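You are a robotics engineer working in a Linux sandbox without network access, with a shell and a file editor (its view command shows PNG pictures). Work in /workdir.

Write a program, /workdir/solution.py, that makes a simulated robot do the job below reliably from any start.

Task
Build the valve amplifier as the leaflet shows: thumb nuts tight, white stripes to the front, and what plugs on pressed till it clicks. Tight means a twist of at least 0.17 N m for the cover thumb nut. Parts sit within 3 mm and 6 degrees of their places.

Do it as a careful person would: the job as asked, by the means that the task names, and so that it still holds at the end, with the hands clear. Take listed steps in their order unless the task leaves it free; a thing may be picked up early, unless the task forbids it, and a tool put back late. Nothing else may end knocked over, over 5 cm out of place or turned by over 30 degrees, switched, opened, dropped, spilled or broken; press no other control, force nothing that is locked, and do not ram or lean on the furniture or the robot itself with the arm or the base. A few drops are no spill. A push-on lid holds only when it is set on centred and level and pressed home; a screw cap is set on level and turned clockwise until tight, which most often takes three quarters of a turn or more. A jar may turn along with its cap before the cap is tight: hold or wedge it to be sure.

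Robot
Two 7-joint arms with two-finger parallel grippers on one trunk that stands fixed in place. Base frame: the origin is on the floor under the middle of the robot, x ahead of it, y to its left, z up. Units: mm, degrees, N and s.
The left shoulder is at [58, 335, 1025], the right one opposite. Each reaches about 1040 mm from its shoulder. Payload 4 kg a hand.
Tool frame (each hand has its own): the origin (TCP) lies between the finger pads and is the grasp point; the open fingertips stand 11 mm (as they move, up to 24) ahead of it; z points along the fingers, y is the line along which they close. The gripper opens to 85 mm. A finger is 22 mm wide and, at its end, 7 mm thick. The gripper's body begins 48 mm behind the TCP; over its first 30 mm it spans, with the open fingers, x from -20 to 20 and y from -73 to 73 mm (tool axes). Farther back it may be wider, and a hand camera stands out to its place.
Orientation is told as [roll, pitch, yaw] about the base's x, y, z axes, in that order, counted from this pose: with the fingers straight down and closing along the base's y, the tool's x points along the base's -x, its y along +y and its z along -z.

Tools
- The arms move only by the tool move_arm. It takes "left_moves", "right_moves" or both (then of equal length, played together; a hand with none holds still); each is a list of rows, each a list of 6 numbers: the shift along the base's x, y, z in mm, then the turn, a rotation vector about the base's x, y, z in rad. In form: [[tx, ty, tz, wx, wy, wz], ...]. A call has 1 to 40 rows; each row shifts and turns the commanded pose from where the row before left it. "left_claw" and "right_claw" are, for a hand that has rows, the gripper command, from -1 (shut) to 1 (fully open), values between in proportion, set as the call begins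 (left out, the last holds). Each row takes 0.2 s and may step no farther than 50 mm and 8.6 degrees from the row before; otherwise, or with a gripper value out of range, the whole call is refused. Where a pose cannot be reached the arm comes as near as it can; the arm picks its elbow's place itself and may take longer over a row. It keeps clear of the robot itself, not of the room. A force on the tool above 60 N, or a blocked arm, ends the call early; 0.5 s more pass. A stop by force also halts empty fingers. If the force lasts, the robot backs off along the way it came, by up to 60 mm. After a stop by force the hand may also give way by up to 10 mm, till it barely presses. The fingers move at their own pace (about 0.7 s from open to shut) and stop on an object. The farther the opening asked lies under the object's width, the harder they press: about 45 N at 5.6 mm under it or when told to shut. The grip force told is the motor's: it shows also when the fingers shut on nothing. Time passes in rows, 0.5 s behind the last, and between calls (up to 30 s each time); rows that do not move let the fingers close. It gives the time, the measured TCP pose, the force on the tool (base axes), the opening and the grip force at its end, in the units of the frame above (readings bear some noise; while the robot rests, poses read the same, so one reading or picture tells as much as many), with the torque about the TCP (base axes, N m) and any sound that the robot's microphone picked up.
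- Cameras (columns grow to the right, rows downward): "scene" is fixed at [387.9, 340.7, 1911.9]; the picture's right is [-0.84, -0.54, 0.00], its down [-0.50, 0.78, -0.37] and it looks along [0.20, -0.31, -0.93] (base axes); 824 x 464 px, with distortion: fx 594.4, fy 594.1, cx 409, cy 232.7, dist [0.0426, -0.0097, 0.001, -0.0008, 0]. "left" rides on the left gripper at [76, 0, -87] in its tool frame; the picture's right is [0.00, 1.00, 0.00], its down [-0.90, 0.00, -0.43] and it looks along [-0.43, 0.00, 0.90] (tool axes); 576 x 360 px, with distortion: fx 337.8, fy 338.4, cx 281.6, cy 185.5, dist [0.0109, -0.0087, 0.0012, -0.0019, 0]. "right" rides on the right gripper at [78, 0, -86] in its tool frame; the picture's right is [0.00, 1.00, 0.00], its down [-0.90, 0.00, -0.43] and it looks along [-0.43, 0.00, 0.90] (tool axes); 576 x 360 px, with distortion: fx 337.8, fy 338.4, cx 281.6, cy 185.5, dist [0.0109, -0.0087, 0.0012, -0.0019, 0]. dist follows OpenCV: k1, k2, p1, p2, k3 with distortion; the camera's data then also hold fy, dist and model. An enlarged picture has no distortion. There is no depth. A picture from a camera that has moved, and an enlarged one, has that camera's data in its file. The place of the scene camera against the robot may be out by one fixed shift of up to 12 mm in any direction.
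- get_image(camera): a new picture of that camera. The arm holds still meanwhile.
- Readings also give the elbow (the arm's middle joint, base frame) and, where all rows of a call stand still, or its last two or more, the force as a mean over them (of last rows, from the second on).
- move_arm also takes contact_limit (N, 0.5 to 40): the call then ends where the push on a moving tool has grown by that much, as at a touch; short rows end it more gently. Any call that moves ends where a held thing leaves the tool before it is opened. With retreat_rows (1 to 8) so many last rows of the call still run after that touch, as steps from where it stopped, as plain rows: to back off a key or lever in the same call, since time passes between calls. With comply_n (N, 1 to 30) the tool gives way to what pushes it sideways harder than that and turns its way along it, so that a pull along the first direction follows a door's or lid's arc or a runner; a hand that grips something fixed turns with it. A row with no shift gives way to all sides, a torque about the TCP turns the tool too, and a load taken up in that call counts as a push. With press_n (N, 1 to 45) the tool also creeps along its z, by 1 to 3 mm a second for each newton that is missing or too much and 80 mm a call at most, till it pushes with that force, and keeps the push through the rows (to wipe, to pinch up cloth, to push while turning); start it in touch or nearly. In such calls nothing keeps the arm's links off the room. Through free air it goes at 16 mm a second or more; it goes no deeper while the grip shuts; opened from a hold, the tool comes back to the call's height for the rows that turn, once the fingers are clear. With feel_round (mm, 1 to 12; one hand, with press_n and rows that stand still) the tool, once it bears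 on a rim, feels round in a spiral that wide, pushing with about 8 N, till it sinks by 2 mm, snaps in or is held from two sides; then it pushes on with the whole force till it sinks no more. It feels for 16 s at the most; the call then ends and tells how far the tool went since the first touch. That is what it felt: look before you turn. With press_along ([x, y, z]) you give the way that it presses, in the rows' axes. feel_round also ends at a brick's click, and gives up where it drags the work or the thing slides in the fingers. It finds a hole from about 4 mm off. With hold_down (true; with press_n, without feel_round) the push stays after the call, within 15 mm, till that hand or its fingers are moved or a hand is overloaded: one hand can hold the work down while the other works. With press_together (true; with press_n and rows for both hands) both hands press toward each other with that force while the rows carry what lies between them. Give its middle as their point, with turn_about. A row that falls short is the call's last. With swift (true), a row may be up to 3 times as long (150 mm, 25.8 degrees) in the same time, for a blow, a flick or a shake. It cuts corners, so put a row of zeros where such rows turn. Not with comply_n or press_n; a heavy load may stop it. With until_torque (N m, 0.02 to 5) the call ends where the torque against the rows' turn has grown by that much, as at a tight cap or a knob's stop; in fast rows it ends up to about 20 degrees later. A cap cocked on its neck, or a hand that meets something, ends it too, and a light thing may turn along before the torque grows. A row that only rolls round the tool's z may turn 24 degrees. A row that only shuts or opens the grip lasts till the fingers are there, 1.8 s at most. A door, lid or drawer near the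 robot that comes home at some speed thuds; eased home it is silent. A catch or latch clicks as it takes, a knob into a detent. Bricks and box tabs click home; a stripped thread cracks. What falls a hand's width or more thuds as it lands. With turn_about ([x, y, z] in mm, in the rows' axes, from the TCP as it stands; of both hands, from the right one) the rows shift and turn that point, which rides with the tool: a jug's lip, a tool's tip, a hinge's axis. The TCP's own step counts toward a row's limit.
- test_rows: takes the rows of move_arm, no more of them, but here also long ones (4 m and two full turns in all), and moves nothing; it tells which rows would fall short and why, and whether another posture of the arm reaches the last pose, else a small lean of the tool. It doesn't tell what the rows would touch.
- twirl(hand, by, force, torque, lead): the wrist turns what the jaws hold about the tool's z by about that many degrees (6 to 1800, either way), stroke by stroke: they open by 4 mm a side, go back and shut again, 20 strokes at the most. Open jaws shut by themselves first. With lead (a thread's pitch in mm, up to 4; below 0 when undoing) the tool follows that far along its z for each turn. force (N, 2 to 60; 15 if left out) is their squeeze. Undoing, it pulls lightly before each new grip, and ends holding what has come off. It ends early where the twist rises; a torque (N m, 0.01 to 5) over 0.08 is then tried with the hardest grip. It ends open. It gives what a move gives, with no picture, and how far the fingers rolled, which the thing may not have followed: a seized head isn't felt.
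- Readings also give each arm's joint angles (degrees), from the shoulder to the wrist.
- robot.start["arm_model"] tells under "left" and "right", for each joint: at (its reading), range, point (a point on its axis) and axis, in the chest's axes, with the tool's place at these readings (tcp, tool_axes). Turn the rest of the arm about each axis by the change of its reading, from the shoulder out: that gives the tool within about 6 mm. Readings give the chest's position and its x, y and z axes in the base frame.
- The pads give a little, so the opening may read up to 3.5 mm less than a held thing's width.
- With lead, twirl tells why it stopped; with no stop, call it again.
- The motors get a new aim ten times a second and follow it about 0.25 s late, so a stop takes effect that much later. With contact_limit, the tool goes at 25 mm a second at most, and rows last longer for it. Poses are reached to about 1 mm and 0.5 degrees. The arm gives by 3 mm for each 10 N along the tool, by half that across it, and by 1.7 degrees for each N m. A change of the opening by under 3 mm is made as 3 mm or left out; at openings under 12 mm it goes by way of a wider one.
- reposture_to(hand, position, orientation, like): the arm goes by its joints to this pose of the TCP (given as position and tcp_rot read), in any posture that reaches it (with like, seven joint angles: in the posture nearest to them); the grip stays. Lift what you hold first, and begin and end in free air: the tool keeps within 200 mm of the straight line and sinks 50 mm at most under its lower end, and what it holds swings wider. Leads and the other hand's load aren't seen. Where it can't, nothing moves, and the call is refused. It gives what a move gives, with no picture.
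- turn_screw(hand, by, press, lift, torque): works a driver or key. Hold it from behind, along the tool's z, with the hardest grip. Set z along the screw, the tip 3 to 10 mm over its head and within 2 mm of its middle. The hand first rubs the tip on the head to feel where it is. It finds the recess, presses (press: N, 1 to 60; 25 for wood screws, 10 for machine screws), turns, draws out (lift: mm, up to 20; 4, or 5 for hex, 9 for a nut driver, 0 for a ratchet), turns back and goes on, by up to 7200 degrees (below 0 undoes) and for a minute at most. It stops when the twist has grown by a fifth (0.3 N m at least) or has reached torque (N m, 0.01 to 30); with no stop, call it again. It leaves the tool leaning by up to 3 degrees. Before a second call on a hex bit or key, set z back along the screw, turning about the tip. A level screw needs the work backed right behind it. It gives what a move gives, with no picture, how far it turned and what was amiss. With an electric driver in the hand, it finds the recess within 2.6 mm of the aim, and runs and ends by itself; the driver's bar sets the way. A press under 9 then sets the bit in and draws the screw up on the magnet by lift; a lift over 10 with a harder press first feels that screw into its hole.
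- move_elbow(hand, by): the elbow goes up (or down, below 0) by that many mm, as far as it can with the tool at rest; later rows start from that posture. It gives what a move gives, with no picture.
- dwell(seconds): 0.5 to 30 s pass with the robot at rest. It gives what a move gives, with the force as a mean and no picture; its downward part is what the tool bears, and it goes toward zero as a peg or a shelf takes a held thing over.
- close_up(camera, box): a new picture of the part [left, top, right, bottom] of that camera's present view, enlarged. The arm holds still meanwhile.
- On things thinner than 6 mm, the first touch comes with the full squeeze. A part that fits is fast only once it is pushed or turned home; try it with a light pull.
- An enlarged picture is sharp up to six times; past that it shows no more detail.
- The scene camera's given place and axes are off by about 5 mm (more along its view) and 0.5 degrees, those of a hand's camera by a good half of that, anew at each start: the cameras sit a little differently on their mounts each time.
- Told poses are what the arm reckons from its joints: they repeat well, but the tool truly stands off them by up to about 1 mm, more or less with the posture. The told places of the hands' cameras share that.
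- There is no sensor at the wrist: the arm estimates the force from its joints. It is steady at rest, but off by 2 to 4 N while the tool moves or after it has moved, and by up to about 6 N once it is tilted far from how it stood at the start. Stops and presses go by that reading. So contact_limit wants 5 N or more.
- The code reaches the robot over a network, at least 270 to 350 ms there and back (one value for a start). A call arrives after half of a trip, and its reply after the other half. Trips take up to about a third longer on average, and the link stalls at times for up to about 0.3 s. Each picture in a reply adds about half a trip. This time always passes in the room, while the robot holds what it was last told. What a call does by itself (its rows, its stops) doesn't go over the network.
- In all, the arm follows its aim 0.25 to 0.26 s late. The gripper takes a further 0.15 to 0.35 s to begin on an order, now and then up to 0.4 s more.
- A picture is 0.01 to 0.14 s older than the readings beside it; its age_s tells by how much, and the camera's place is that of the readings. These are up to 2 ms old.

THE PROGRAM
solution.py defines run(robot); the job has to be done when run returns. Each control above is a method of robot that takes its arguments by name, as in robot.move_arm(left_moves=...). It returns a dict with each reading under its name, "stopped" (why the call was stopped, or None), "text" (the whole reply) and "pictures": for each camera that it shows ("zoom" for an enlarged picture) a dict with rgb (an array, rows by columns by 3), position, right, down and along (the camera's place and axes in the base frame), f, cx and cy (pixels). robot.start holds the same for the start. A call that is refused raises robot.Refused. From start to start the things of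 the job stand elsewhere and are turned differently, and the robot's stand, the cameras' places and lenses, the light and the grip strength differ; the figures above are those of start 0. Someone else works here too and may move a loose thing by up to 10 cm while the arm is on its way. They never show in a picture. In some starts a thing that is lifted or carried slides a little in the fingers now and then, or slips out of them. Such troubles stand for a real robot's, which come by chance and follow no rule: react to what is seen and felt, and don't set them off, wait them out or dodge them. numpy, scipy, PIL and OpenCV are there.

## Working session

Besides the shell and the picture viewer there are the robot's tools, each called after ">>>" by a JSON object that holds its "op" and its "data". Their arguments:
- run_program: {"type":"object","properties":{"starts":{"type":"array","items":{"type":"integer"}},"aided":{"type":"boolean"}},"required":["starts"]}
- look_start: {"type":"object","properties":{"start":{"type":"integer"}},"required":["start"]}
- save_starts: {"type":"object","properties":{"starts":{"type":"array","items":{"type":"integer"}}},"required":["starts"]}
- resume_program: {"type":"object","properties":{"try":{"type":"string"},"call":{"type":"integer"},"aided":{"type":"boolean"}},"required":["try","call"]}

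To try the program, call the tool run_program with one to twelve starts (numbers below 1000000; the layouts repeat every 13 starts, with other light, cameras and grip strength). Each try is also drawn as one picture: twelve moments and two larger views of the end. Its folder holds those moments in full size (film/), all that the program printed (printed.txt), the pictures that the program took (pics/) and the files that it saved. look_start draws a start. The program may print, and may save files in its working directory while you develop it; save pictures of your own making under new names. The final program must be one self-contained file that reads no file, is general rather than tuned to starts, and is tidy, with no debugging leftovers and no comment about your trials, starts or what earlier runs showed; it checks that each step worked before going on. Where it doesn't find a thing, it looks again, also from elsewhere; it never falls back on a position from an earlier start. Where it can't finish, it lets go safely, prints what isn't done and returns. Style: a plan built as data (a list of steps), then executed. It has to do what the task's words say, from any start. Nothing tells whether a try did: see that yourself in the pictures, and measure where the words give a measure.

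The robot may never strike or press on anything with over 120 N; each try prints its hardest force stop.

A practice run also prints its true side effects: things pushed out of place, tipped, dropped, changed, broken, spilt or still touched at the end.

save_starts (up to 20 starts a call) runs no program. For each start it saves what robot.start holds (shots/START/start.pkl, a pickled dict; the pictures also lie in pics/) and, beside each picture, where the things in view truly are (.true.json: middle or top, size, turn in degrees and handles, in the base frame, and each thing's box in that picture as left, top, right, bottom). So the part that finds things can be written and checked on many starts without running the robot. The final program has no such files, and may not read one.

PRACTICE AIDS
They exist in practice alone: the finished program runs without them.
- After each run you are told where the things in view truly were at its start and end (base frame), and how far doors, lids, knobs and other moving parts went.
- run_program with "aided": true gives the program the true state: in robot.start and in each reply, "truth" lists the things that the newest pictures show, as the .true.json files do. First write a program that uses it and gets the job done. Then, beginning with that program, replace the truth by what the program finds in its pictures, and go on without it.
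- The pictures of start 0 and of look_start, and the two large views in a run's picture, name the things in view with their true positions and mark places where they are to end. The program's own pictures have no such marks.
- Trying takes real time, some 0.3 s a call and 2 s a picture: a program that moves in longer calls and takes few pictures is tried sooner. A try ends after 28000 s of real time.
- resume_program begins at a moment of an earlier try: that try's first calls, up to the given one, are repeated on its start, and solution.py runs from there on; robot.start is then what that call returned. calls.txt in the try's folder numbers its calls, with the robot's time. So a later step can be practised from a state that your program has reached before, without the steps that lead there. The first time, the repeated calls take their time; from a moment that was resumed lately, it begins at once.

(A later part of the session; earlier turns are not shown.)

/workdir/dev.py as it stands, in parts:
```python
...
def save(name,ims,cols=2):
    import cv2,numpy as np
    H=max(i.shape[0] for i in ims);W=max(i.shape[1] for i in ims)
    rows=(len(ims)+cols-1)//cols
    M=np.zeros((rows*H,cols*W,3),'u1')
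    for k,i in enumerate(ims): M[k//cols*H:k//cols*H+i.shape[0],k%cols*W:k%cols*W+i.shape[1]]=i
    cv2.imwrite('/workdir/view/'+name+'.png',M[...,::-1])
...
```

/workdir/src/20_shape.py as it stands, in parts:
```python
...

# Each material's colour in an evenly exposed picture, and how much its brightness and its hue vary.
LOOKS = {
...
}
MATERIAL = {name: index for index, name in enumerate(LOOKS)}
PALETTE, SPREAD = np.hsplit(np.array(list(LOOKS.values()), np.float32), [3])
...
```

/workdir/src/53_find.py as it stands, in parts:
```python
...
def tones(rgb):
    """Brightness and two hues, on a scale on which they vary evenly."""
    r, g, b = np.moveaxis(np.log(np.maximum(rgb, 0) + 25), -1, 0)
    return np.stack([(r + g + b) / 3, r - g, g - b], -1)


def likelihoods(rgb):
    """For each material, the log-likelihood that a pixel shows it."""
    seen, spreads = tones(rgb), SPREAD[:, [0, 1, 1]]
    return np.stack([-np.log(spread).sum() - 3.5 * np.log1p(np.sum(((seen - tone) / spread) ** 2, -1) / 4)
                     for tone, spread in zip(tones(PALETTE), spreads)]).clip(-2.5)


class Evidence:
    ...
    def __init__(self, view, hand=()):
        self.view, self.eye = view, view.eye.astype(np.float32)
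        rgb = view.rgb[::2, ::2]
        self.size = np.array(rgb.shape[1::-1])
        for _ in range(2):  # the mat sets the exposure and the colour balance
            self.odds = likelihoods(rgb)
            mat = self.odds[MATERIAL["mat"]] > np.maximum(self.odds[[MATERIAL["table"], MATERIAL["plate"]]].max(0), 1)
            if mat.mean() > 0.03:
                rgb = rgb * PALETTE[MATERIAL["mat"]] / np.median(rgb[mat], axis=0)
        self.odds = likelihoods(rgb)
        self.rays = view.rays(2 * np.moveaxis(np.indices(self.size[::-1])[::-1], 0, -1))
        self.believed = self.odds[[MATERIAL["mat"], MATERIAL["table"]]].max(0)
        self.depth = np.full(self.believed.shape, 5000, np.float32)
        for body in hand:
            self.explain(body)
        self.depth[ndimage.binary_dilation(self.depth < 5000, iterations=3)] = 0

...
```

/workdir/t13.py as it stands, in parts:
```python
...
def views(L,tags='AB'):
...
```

```bash
cd /workdir && cat t16.py xlib.py e4.py e6.py; ls view data; ls runs/015_start104 runs/016* -d
```

```text
from t14 import *
S={k:[] for k in LOOKS}; names=list(LOOKS)
for L in range(13):
    V,tr=views(L); F=pickle.load(open(f'data/found{L}.pkl','rb')); ch=Body(CHASSIS,F[-1][1]); B=[]
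    dy={0:-50,3:50,8:50,12:50}.get(L,0)
    mat=Body(Shape(boxes=[((533,-416+dy,750),(867,377+dy,761),'mat','mat')]),np.eye(4)); tab=Body(Shape(boxes=[((535,-560,740),(720,620,750),'table','table')]),np.eye(4))
    for t in tr:
        n=NAMES.get(t['name'],t['name'])
        if n not in KINDS: continue
        k=KINDS[n]
        if t['tilt']<3:
            B.append(Thing(k.shape,shift(*t['centre'][:2],776 if k.plug else t['foot_top_z'][0])@turn(Z,t['yaw']),k))
            if k.plug: B.append(Thing(RING,shift(*t['centre'][:2],761),KINDS['ring']))
        else:
            c=[Thing(k.shape,T,k) for m,T in F if m==n]; c=[x for x in c if np.linalg.norm(x.middle-t['centre'])<15]
            B+=c[:1]
    for m,T in F:
        if m in('knob','fuse stand') or m=='ring' and any(np.hypot(T[0,3]-x,T[1,3]-y-dy)<5 for x in (575,735) for y in (195,265,335)):
            x=Thing(KINDS[m].shape,T,KINDS[m])
            if not any(b.shape is x.shape and np.linalg.norm(b.middle-x.middle)<12 for b in B): B.append(x)
    for v in V:
        rgb=v.rgb[::2,::2]; rays=v.rays(2*np.moveaxis(np.indices(rgb.shape[:2])[::-1],0,-1)).reshape(-1,3)
        BB=[]
        for b in [ch]+B:
            if b.shape is not RING or 1:
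                f=fit_edges([v],b,belief((2,2,.01),.01),lambda v:[x for x in [ch,mat,tab]+B if x is not b],reaches=(3,1.5),spacing=4 if b is not ch else 8) if v.shows(v.project(b.middle),-100) else Fit(b.pose)
                BB.append(Body(b.shape,f.pose))
        d,m,o=trace(BB+[mat,tab,v.hand],v.eye,rays); m=m.reshape(rgb.shape[:2])
        rgb=rgb*PALETTE[0]/np.median(rgb[m==0],0)
        for i,n in enumerate(names):
            k=ndimage.binary_erosion(m==i) if (m==i).sum()>400 and n not in('wood','pins','brass side','steel') else m==i
            if k.any(): S[n].append(rgb[k][::max(1,k.sum()//600)])
pickle.dump(S,open('data/colours.pkl','wb'))
for n in names:
    if S[n]:
        a=np.vstack(S[n]); t=tones(a); q=np.percentile(t,[16,50,84],axis=0); med=q[1]
        l,x,y=med; g=l-(x-y)/3; c=np.exp([g+x,g,g-y])-25
        print(f"{n:12s} {len(a):6d}",c.round().astype(int),(q[2]-q[0])/2,'skew',(q[2]+q[0])/2-med,'corr',np.corrcoef(t.T)[[0,0,1],[1,2,2]])

import pickle
np.set_printoptions(precision=2,suppress=True,linewidth=200)
class XP:
    def __init__(s,robot,start=None):
        s.robot=robot
        if 'arm_model' not in robot.start:
            base=pickle.load(open('/workdir/shots/%d/start.pkl'%start,'rb')); now=dict(robot.start)
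            class R: pass
            r=R(); r.start=base; s.link=Link(robot); s.link.robot=r; s.link.readings=dict(base)
            s.H={n:Hand(s.link,n) for n in ('left','right')}
            s.link.robot=robot; s.link.readings.update(now)
            for h in s.H.values(): h.aim=h.pose
        else:
            s.link=Link(robot); s.H={n:Hand(s.link,n) for n in ('left','right')}
    def truth(s,name,cam='scene'):
        r=s.link.call('get_image',camera=cam)
        out=[t for t in r['truth'] if name in t['name']] if isinstance(r['truth'],list) else [t for t in r['truth']['things'] if name in t['name']]
        for t in out: print('   truth',{k:v for k,v in t.items() if k not in('box','size')})
        return out
    def say(s,tag,h,r=None):
        T=h.pose
        extra=''
        if r is not None:
            extra=' | '+' ; '.join(l for l in r['text'].split('\n') if not l.startswith(('left_','right_','time','chest','truth','left joints allow','right joints allow')))[:400]
        print(f"{tag}: t={s.link.readings['time']:.1f} p={T[:3,3]} err={T[:3,3]-h.aim[:3,3]} {np.degrees(rotvec(T[:3,:3]@h.aim[:3,:3].T))} F={h.reading('force')} M={h.reading('wrist_torque')} w={h.width} g={h.reading('grasp_force')}{extra}")
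    def go(s,h,T,width=None):
        opts=[(h.arm.follow(h.reading('joint angles'),p)[1],p) for p in (blend(h.aim,T),blend(h.aim,T,True))]
        e,p=opts[0] if opts[0][0]>2 else opts[1]
        if e<2: print('HARD',[o[0] for o in opts]); e,p=max(opts,key=lambda o:o[0])
        r=h.follow(p,width=width); return r
    def snap(s,h,P,r=30):
        return h.picture(np.asarray(P,float)+np.vstack([np.eye(3),-np.eye(3)])*r)
    def scene(s,P,r=60):
        lens=View(s.link.call('get_image',camera='scene')['pictures']['scene'])
        return s.link.close_up('scene',lens,np.asarray(P,float)+np.vstack([np.eye(3),-np.eye(3)])*r,np.eye(4))
    def arrive(s,h,T,width=None):
        r=s.go(h,T,width)
        for _ in range(3):
            if distance(h.pose,T)<0.9 and angle_between(h.pose,T)<.6: break
            h.aim=h.pose; r=h.move(T)
        return r
    def near(s,name,P):
        r=s.link.call('get_image',camera='scene'); out=[t for t in r['truth'] if name in t['name']]
        for cam in ('left','right'):
            if not out or min(np.linalg.norm(np.array(t['centre'][:2])-P[:2]) for t in out)>60:
                out+=[t for t in s.link.call('get_image',camera=cam)['truth'] if name in t['name']]
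        t=min(out,key=lambda t:np.linalg.norm(np.array(t['centre'][:2])-P[:2])); print('   truth',t['name'],t['centre'],t['yaw'],t['tilt'],t['foot_top_z']); return t
def up(T,d): return shift(0,0,d)@T
import os
def nut_test(x):
    h=x.H['right']
    x.arrive(h,tool_pose((745,-277,876),212,-15),85)
    t=x.near('cover',np.array([745,-277]))
    G=tool_pose((*t['centre'][:2],810-14),180+wrap(t['yaw']-20,90)+20,-15)
    x.arrive(h,up(G,50),85); h.move(G,step=20,contact_limit=10); h.grip(45); h.move(up(G,130))
    P=tool_pose((762,-138,860-14),180,-15)
    x.arrive(h,up(P,60)); x.say('in',h,h.move(up(P,-3),step=5,contact_limit=8)); h.grip(75); h.move(up(h.aim,50))
    x.arrive(h,tool_pose((690,-235,850),196,-22),40)
    t=x.near('nut',np.array([690,-235]))
    G=turn(Y,0)@tool_pose((*t['centre'][:2],761+7),196,-22)@shift(0,0,-23.5)
    x.arrive(h,up(G,30),40); x.say('down',h,h.move(G,step=20,contact_limit=10)); x.say('grip',h,h.grip(0)); h.move(up(G,125))
    c=np.array([762,-138,860.])
    P=tool_pose(c+[0,0,7],196+65,-22)@shift(0,0,-23.5)
    x.say('over',h,x.arrive(h,up(P,16)))
    x.say('in',h,h.move(up(P,3),step=2,contact_limit=6))
    x.near('nut',c[:2])
    z=h.pose[2,3]-P[2,3]; S=130.
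    done=0
    for k in range(15):
        A=up(P,z); n=(8,6,6)[min(k//3,2)]
        path=[A]*3*(k>0)+[up(turn(Z,-S*i/n,c)@A,-S*i/n/360) for i in range(1,n+1)]
        r=h.follow(path,width=0,swift=True); x.say('turn',h,r); z-=S/360
        B=h.aim; A=up(P,z)
        r=h.follow([B]*3+[turn(Z,S*i/6,c)@B for i in range(1,7)],width=40,swift=True)
        if k%3==0: x.say(' back',h,r); x.near('nut',c[:2])
    x.near('cover',c[:2]); x.near('nut',c[:2])
    for k in range(4):
        A=up(P,z); h.follow([A],width=0)
        for i in range(1,14):
            r=h.follow([turn(Z,-10*i,c)@A]); print(k,i,h.reading('wrist_torque'),h.reading('force'),round(np.degrees(rotvec(h.pose[:3,:3]@h.aim[:3,:3].T))[2],1),h.width,[l for l in r['text'].split('\n') if 'sound' in l or 'crack' in l or 'click' in l])
        B=h.aim; h.follow([B]*3+[turn(Z,130*i/6,c)@B for i in range(1,7)],width=40,swift=True)
        x.near('nut',c[:2]); z=max(z-S/360,0)
    x.near('cover',c[:2])
    h.move(shift(-30,0,50)@h.aim)
def plug_test(x,cases):
    h=x.H['left']
    for name,src,dst,gh,off,dyaw,mode in cases:
        print('==',name,off,dyaw,mode)
        x.arrive(h,tool_pose((*src,930),160,-20),50)
        t=x.near(name,np.array(src))
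        rel=160
        G=tool_pose((*t['centre'][:2],776+gh),t['yaw']+90+rel,-20)
        x.arrive(h,up(G,50),50); h.move(G,step=20,contact_limit=10); x.say('grip',h,h.grip(0)); h.move(up(G,150))
        P=tool_pose((dst[0]+off[0],dst[1]+off[1],823+gh),rel+dyaw,-20)
        x.go(h,up(P,103)); x.arrive(h,up(P,17))
        x.near(name,P[:2,3])
        x.say('in',h,h.move(up(P,-3),step=2,contact_limit=6)); print('  height',h.pose[2,3]-P[2,3])
        if mode=='feel':
            x.say('feel',h,h.follow([h.aim]*3,press_n=30,press_along=[0,0,-1],feel_round=4)); print('  height',h.pose[2,3]-P[2,3])
        else:
            for f in mode:
                x.say('press',h,h.follow([h.aim]*5,press_n=f,press_along=[0,0,-1])); print('  height',h.pose[2,3]-P[2,3])
        x.near(name,P[:2,3])
        if h.pose[2,3]-P[2,3]>6:
            for a in (-dyaw/2,-dyaw/2):
                x.say('twist',h,h.follow([turn(Z,a*i/4,h.aim[:3,3])@h.aim for i in range(1,5)]+[turn(Z,a,h.aim[:3,3])@h.aim]*3,press_n=15,press_along=[0,0,-1])); print('  height',h.pose[2,3]-P[2,3])
            x.say('feel',h,h.follow([h.aim]*3,press_n=40,press_along=[0,0,-1],feel_round=4)); print('  height',h.pose[2,3]-P[2,3])
            x.near(name,P[:2,3])
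        x.snap(h,[*dst,830],30)
        h.grip(45); h.move(shift(-20,10,80)@h.aim)
def knob_test(x):
    h=x.H['right']
    x.arrive(h,tool_pose((539,-320,850),180,0),45)
    t=x.near('knob',np.array([539,-320]))
    G=tool_pose((*t['centre'][:2],761+5+23.5),t['yaw']+90+180,0)
    x.arrive(h,up(G,30),45); h.move(G,step=20,contact_limit=10); x.say('grip',h,h.grip(0)); h.move(up(G,100))
    P=tool_pose((628,-78,811+5+23.5),180,0)
    x.go(h,up(P,50)); x.arrive(h,up(P,21)); x.snap(h,[628,-78,825],30)
    x.say('in',h,h.move(up(P,-3),step=2,contact_limit=6)); print('  height',h.pose[2,3]-P[2,3])
    for f in (8,15,22,30,40):
        x.say('press',h,h.follow([h.aim]*5,press_n=f,press_along=[0,0,-1])); print('  height',h.pose[2,3]-P[2,3])
    x.near('knob',P[:2,3])
    for a in (5,5,5,-10,-10,-10,15):
        x.say('turn',h,h.move(turn(Z,a,h.aim[:3,3])@h.aim)); 
        if a==5: x.near('knob',P[:2,3])
    x.near('knob',P[:2,3])
    h.grip(45); h.move(up(h.aim,60)); x.near('knob',P[:2,3]); x.snap(h,[628,-78,825],30)
    x.arrive(h,tool_pose((813,-491,830),170,-30),45)
    t=x.near('fuse',np.array([813,-491]))
    v=x.snap(h,t['centre'],30)
    pickle.dump((v,h.pose),open('fuse.pkl','wb')) if 0 else None
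def run(robot):
    x=XP(robot); S=int(os.getcwd().split('start')[-1])
    if S==1: nut_test(x)
    if S==14: plug_test(x,[('capacitor',(575,335),(762,32),45,(0,0),0,(8,15,22,30,40)),('capacitor',(735,195),(762,-72),45,(1.5,0),0,(10,20,40)),('power',(575,265),(688,102),55,(0,0),8,(10,20,40))])
    if S==40: plug_test(x,[('capacitor',(575,335),(762,32),45,(0,2.5),0,'feel'),('rectifier',(735,335),(688,-20),65,(0,0),4,(10,20,40)),('driver',(575,195),(626,102),38,(0,0),16,(10,20,40))])
    if S==27: knob_test(x)
import os
def run(robot):
    x=XP(robot); D=[]; flat=Terrain(np.full(MAP_SIZE,900,np.float32))
    def shot(tag,cam,box):
        r=x.link.call('close_up',camera=cam,box=[int(b) for b in box]); p=dict(r['pictures']['zoom']); p['png']=cv2.imencode('.png',p.pop('rgb'))[1]
        h=x.H.get(cam)
        D.append(dict(tag=tag,cam=cam,pic=p,pose=h.pose if h else None,width=h.width if h else None,truth=r.get('truth'),joints=h.joints if h else None)); return r.get('truth') or []
    def go(h,T,w=None):
        try: h.travel(T,flat,gripper_points(40),w); return True
        except Trouble as e: print('   trouble',e); return False
    def halves(tag,h):
        return shot(tag,h.name,[0,0,384,240])+shot(tag,h.name,[192,0,576,240])
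    def around(h,P,r):
        h.lens.pose=h.pose@h.mount; px=h.lens.project(np.asarray(P,float)); hf=max(30,r/h.lens.grain(P)); m=np.clip(px,[hf*1.6,hf],[576-hf*1.6,360-hf]); return np.r_[m-[hf*1.6,hf],m+[hf*1.6,hf]]
    for n in ('left','right'):
        h=x.H[n]; go(h,h.vantage(np.array([665,h.side*230,761]),500,0,17),40)
    tr={}
    for n in ('left','right'):
        h=x.H[n]; s=h.side; tr[n]=halves('A',h); shot('finger',n,[170,200,400,344]); h.grip(70); shot('finger',n,[120,170,440,360]); h.grip(40)
        go(h,h.vantage(np.array([692,s*230,761]),545,180,-21)); tr[n]+=halves('B',h); shot('finger',n,[170,200,400,344])
    C=np.array([t['centre'] for t in tr['left']+tr['right'] if 'chassis' in t['name']][0])-[0,0,5]
    for n,o in (('left','right'),('right','left')):
        h=x.H[n]; s=h.side; go(x.H[o],tool_pose((400,-s*500,1080),180,-10))
        for P,d,yaw,tilt in ((C+[-30,s*30,0],270,180,-25),(C+[-20,s*40,0],260,-s*90,20),(C+[0,s*30,0],270,-s*25,15)):
            if go(h,h.vantage(P,d,yaw,tilt)): shot('chassis',n,[96,0,480,240])
        done=[]
        for t in tr[n]:
            P=np.array(t['centre'])
            if (t['tilt']>5 or 'knob' in t['name']) and P[1]*s>0 and all(np.linalg.norm(P-q)>5 for q in done):
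                done.append(P)
                if go(h,h.vantage(P,290,-s*25,8)): shot('part',n,around(h,P,45))
        go(h,tool_pose((400,s*500,1080),180,-10))
    shot('scene','scene',[0,0,824,464])
    pickle.dump(D,open('survey.pkl','wb'))
data:
colours.pkl
corr.pkl
found0.pkl
found1.pkl
found10.pkl
found11.pkl
found12.pkl
found2.pkl
found3.pkl
found4.pkl
found5.pkl
found6.pkl
found7.pkl
found8.pkl
found9.pkl
mounts.pkl
mounts1.pkl

view:
a.png
b.png
f0.png
f1.png
f10.png
f11.png
f12.png
f2.png
f3.png
f4.png
f5.png
f6.png
f7.png
f8.png
f9.png
fit.png
m.png
parts1.png
parts2.png
scenes0.png
scenes12.png
scenes4.png
scenes8.png
runs/015_start104
runs/016_start105
runs/016_start106
runs/016_start107
runs/016_start108
runs/016_start109
runs/016_start111
runs/016_start112
runs/016_start113
runs/016_start114
runs/016_start115
runs/016_start116
```

View /workdir/start0/pics/000_scene.png

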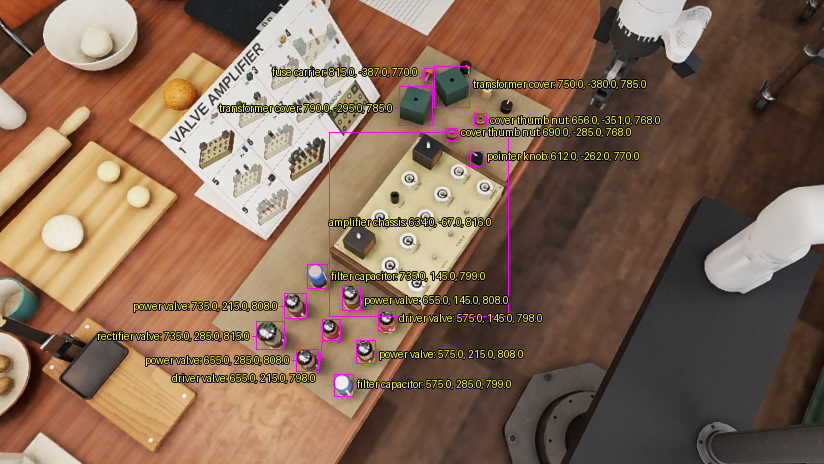

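```bash
cd /workdir && python3 - <<'E'
import re
s=open('src/20_shape.py').read()
a=s.index("# Each material's colour"); b=s.index("MATERIAL = {")
s=s[:a]+'''# Each material's colour in an evenly exposed picture, and how much its brightness and its two hues vary.
LOOKS = {
    "mat": (168, 143, 103, .17, .03, .03), "table": (171, 101, 67, .18, .09, .05),
    "plate": (218, 205, 150, .11, .03, .06), "wall": (164, 155, 103, .23, .04, .05),
    "cheek": (117, 81, 54, .26, .05, .05), "china": (244, 243, 231, .1, .04, .04),
    "china side": (190, 183, 156, .18, .04, .08), "hole": (30, 28, 22, .5, .12, .12),
    "groove": (85, 80, 72, .55, .05, .05), "mark": (215, 65, 60, .2, .15, .15),
    "iron": (72, 66, 57, .3, .07, .11), "steel": (175, 168, 150, .27, .05, .1),
    "green top": (75, 107, 91, .14, .07, .04), "green": (44, 64, 52, .23, .1, .05),
    "brass": (185, 148, 58, .18, .05, .09), "brass side": (110, 76, 26, .28, .08, .14),
    "orange": (214, 130, 60, .2, .1, .11), "black": (42, 36, 30, .35, .07, .1),
    "stripe": (215, 212, 200, .2, .05, .06), "blue": (62, 100, 175, .28, .17, .15),
    "lid": (223, 225, 217, .15, .04, .05), "red": (150, 46, 31, .28, .2, .11),
    "brown": (80, 45, 26, .3, .1, .1), "glass": (100, 86, 69, .43, .13, .08),
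    "mirror": (100, 101, 100, .53, .07, .05), "wood top": (205, 168, 110, .22, .05, .05),
    "wood": (135, 102, 60, .3, .06, .06), "gloss": (52, 48, 45, .3, .06, .06),
    "pins": (86, 79, 69, .5, .08, .08), "bore": (95, 70, 38, .38, .07, .06),
    "finger": (45, 44, 44, .5, .06, .06), "rubber": (30, 29, 29, .3, .06, .06), "pad": (140, 135, 135, .3, .06, .06),
}
'''+s[b:]
open('src/20_shape.py','w').write(s)
s=open('src/53_find.py').read()
s=s.replace('''def likelihoods(rgb):
    """For each material, the log-likelihood that a pixel shows it."""
    seen, spreads = tones(rgb), SPREAD[:, [0, 1, 1]]
    return np.stack([-np.log(spread).sum() - 3.5 * np.log1p(np.sum(((seen - tone) / spread) ** 2, -1) / 4)
                     for tone, spread in zip(tones(PALETTE), spreads)]).clip(-2.5)
''','''def likelihoods(rgb, names=MATERIAL):
    """For each material, the log-likelihood that a pixel shows it."""
    seen, rows = np.ascontiguousarray(np.moveaxis(tones(rgb), -1, 0)), [MATERIAL[name] for name in names]
    return np.stack([-np.log(spread).sum() - 3.5 * np.log1p(sum(((seen[k] - tone[k]) / spread[k]) ** 2 for k in range(3)) / 4)
                     for tone, spread in zip(tones(PALETTE[rows]), SPREAD[rows])]).clip(-2.5)
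''')
s=s.replace('''            self.odds = likelihoods(rgb)
            mat = self.odds[MATERIAL["mat"]] > np.maximum(self.odds[[MATERIAL["table"], MATERIAL["plate"]]].max(0), 1)
            if mat.mean() > 0.03:
''','''            odds = likelihoods(rgb, ("mat", "table", "plate"))
            mat = odds[0] > np.maximum(odds[1:].max(0), 1)
            if mat.mean() > 0.03:
''')
open('src/53_find.py','w').write(s)
E
export OMP_NUM_THREADS=1; (python3 t14.py 0 1 2 3 4 5 6 > /tmp/a.txt & python3 t14.py 7 8 9 10 11 12 > /tmp/b.txt; wait); cat /tmp/a.txt /tmp/b.txt
```

```text
0 7.3 ['MISS power valve [575.0, 215.0, 808.0] T0 d=106', 'MISS knob [612.0, -262.0, 770.0] T0 d=2'] cov:61 cov:42 cap:26 rec:10 cap:15 pow:10 kno:42 pow:7 pow:8 thu:41 powL:6 thu:38 dri:7 dri:8 kno:20 rin:12 kno:19 fus:10 fusL:5
1 7.2 ['MISS power valve [575.0, 265.0, 808.0] T0 d=106', 'MISS driver valve [575.0, 195.0, 798.0] T0 d=108'] cov:63 cov:45 cap:22 rec:9 cap:16 pow:7 pow:6 pow:7 powL:6 kno:35 driL:9 thu:42 thu:36 dri:7 rin:13 rin:12 kno:19 kno:14 fus:9 fusL:6
2 8.7 ['MISS power valve [655.0, 195.0, 808.0] T0 d=107', 'MISS capacitor [712.0, 218.0, 776.0] T91 d=27', 'MISS thumb nut [686.0, -314.0, 768.0] T0 d=7', 'MISS fuse carrier [630.0, -393.0, 770.0] T90 d=8', 'MISS knob [543.0, -116.0, 770.0] T0 d=130'] cov:62 cov:59 rec:11 capL:21 cap:17 pow:8 pow:8 pow:7 thu:47 powL:7 dri:8 dri:8 thu:39 kno:30 rin:12 knoL:20 knoL:20 rin:12 fusL:10 fus:9
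3 7.7 ['MISS power valve [655.0, 385.0, 808.0] T0 d=105', 'MISS thumb nut [690.0, -253.0, 768.0] T0 d=3'] cov:81 cov:40 capL:32 cap:19 kno:44 pow:7 rec:5 thu:50 pow:7 kno:34 kno:38 pow:6 powL:6 thu:39 dri:7 dri:6 rin:12 rin:11 fusL:15 fus:10
4 7.8 ['MISS power valve [575.0, 265.0, 808.0] T0 d=105', 'MISS driver valve [575.0, 195.0, 798.0] T0 d=71', 'MISS knob [725.0, -210.0, 770.0] T0 d=28'] cov:63 cov:33 cap:21 rec:10 cap:16 powL:8 pow:8 pow:8 pow:8 thu:43 thu:39 dri:7 dri:8 knoL:25 rin:13 knoL:19 knoL:18 fusL:13 fus:11
5 6.9 [] cov:64 cov:29 capL:26 cap:22 rec:11 kno:43 pow:7 pow:8 pow:7 pow:7 thu:44 kno:36 thu:37 dri:8 dri:8 kno:21 rin:6 fusL:5 fus:5
6 7.8 ['MISS cover [810.0, -431.0, 783.0] T13 d=11', 'MISS power valve [759.0, 289.0, 776.0] T91 d=10', 'MISS capacitor [621.0, 334.0, 776.0] T91 d=7'] cov:63 cov:30 capL:21 capL:21 rec:11 pow:8 powL:8 pow:7 kno:41 kno:40 pow:6 thu:43 thu:42 dri:8 dri:7 kno:25 rin:13 rin:11 rin:10 fusL:13 fus:7
7 11.1 ['MISS cover [647.0, -414.0, 785.0] T0 d=9', 'MISS cover [781.0, -432.0, 782.0] T13 d=13', 'MISS power valve [575.0, 265.0, 808.0] T0 d=106'] cov:31 cov:29 capL:24 rec:10 capL:10 powL:8 thu:47 kno:39 kno:39 pow:7 pow:7 pow:7 thu:39 dri:6 dri:8 knoL:25 rin:13 rin:12 fusL:17 rin:9 fus:8
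8 8.9 ['MISS rectifier [735.0, 385.0, 815.0] T0 d=665', 'MISS power valve [575.0, 315.0, 808.0] T0 d=158', 'MISS power valve [655.0, 385.0, 808.0] T0 d=79', 'MISS power valve [655.0, 245.0, 808.0] T0 d=103', 'MISS driver valve [575.0, 245.0, 798.0] T0 d=77', 'MISS driver valve [655.0, 315.0, 798.0] T0 d=72', 'MISS capacitor [545.0, 411.0, 776.0] T91 d=8', 'MISS knob [545.0, -226.0, 770.0] T0 d=87'] cov:64 cov:57 cap:15 capL:13 recL:6 pow:8 powL:8 powL:8 pow:7 thu:42 thu:42 driL:8 dri:8 knoL:24 knoL:21 knoL:23 rin:11 rin:11 fusL:15 rin:7 rin:7 rin:6 fus:5
9 9.0 ['MISS cover [745.0, -438.0, 781.0] T12 d=8', 'MISS driver valve [655.0, 265.0, 798.0] T0 d=107'] cov:60 cov:33 capL:25 rec:11 pow:9 pow:8 pow:8 capL:11 pow:7 kno:39 thu:40 driL:9 dri:8 thu:37 knoL:21 kno:25 rin:12 rin:11 rin:9 fusL:8 fus:6
10 8.3 ['MISS power valve [575.0, 265.0, 808.0] T0 d=107'] cov:62 cov:38 capL:34 capL:33 rec:11 kno:45 pow:8 pow:7 pow:7 kno:39 thu:44 kno:35 powL:6 thu:40 dri:7 dri:7 rin:13 rin:12 rin:10 fusL:11 fus:9
11 11.7 ['MISS power valve [575.0, 265.0, 808.0] T0 d=107', 'MISS driver valve [575.0, 195.0, 798.0] T0 d=333', 'MISS driver valve [655.0, 265.0, 798.0] T0 d=271'] cov:57 cov:28 capL:25 rec:8 cap:14 kno:39 thu:42 kno:30 powL:5 pow:6 pow:6 pow:5 thu:36 kno:27 driL:6 driL:5 rin:12 rin:11 rin:10 rin:9 fusL:6 fus:6
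12 8.3 ['MISS rectifier [735.0, 385.0, 815.0] T0 d=597', 'MISS power valve [655.0, 385.0, 808.0] T0 d=84', 'MISS power valve [706.0, 296.0, 776.0] T91 d=7'] cov:71 cov:41 cap:17 powL:8 kno:43 recL:5 kno:39 thu:42 thu:45 pow:6 pow:6 pow:6 capL:7 kno:30 rin:13 dri:5 dri:6 rin:12 rin:11 fusL:15 fus:9
```

View /workdir/view/f8.png

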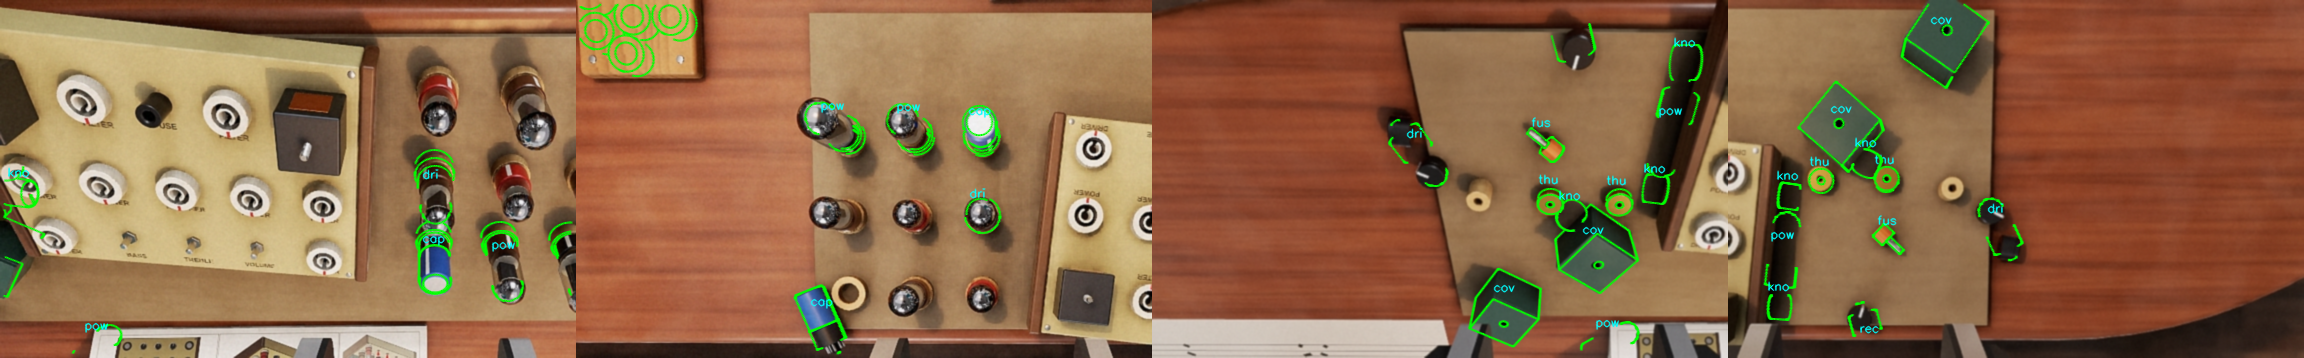

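```bash
cd /workdir && cat > /tmp/v.py <<'E'
import sys; sys.path.insert(0,'/workdir')
from t13 import *
ims=[]
for L in (8,11):
    V,tr=views(L); ims+=[V[i].rgb.clip(0,255).astype('u1') for i in (1,2,4,7)]
save('a',[ims[i] for i in (0,1,2,3,4,5)],3)
E
python3 /tmp/v.py
```

```text
(no output)
```

View /workdir/view/a.png

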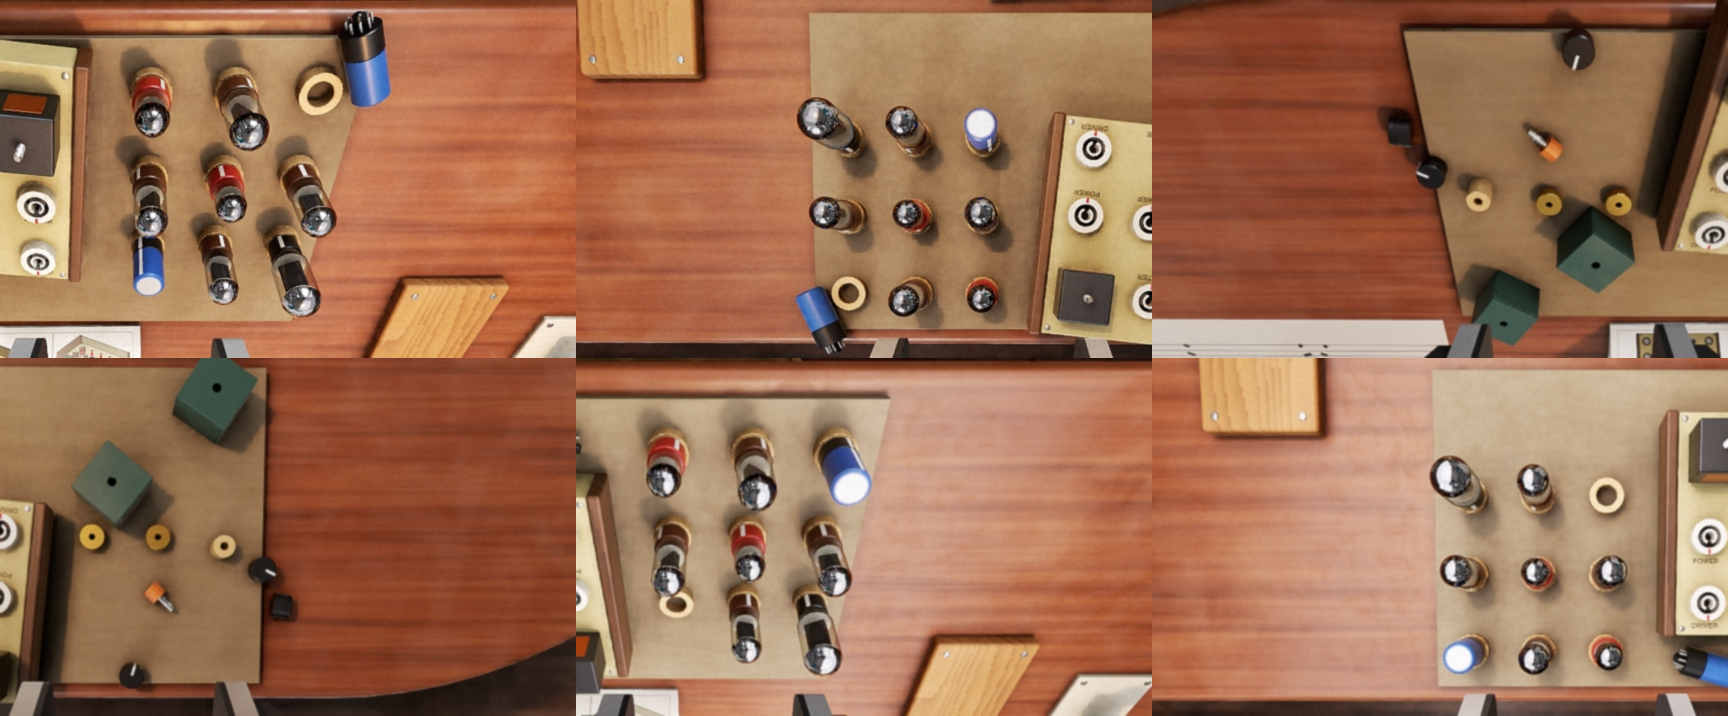

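```bash
cd /workdir && OMP_NUM_THREADS=1 python3 t13.py
```

```text
0 [633.69 -67.36 809.37] -91.5 0.71 [[634.0, -67.0, -92.0]] [ 534. -468.] [868. 328.] [2.41 1.24 0.09]
1 [700.57 -20.61 811.33] -90.31 0.57 [[700.0, -20.0, -90.0]] [ 530. -414.] [864. 376.] [2.26 1.25 0.09]
2 [702.68 -20.54 808.21] -89.97 0.69 [[700.0, -20.0, -90.0]] [ 534. -420.] [870. 376.] [2.41 1.28 0.08]
3 [699.72  29.56 811.8 ] -89.95 0.64 [[700.0, 30.0, -90.0]] [ 532. -368.] [866. 418.] [2.41 1.15 0.07]
4 [698.38 -19.3  812.45] -89.83 0.72 [[700.0, -20.0, -90.0]] [ 532. -414.] [864. 432.] [2.44 1.13 0.07]
5 [699.03 -21.34 808.7 ] -90.48 0.66 [[700.0, -20.0, -90.0]] [ 530. -418.] [866. 372.] [2.16 1.21 0.07]
6 [701.03 -20.6  808.43] -90.03 0.62 [[700.0, -20.0, -90.0]] [ 532. -418.] [870. 362.] [2.36 1.13 0.07]
7 [699.75 -20.38 808.49] -89.86 0.7 [[700.0, -20.0, -90.0]] [ 532. -418.] [866. 358.] [2.19 1.17 0.08]
8 [627.95  27.07 810.94] 83.82 0.63 [[629.0, 27.0, 84.0]] [ 532. -366.] [862. 424.] [2.32 1.18 0.07]
9 [700.32 -19.27 810.26] -89.95 0.82 [[700.0, -20.0, -90.0]] [ 532. -416.] [866. 376.] [2.33 1.19 0.09]
10 [675.64 -48.21 809.04] -178.05 0.63 [[675.0, -48.0, -178.0]] [ 534. -416.] [866. 374.] [2.46 1.21 0.08]
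11 [701.44 -22.3  809.14] -90.17 0.68 [[700.0, -20.0, -90.0]] [ 526. -416.] [936. 510.] [2.22 1.21 0.1 ]
12 [701.35  30.31 811.48] -90.11 0.63 [[700.0, 30.0, -90.0]] [ 532. -366.] [868. 402.] [2.39 1.21 0.07]
```

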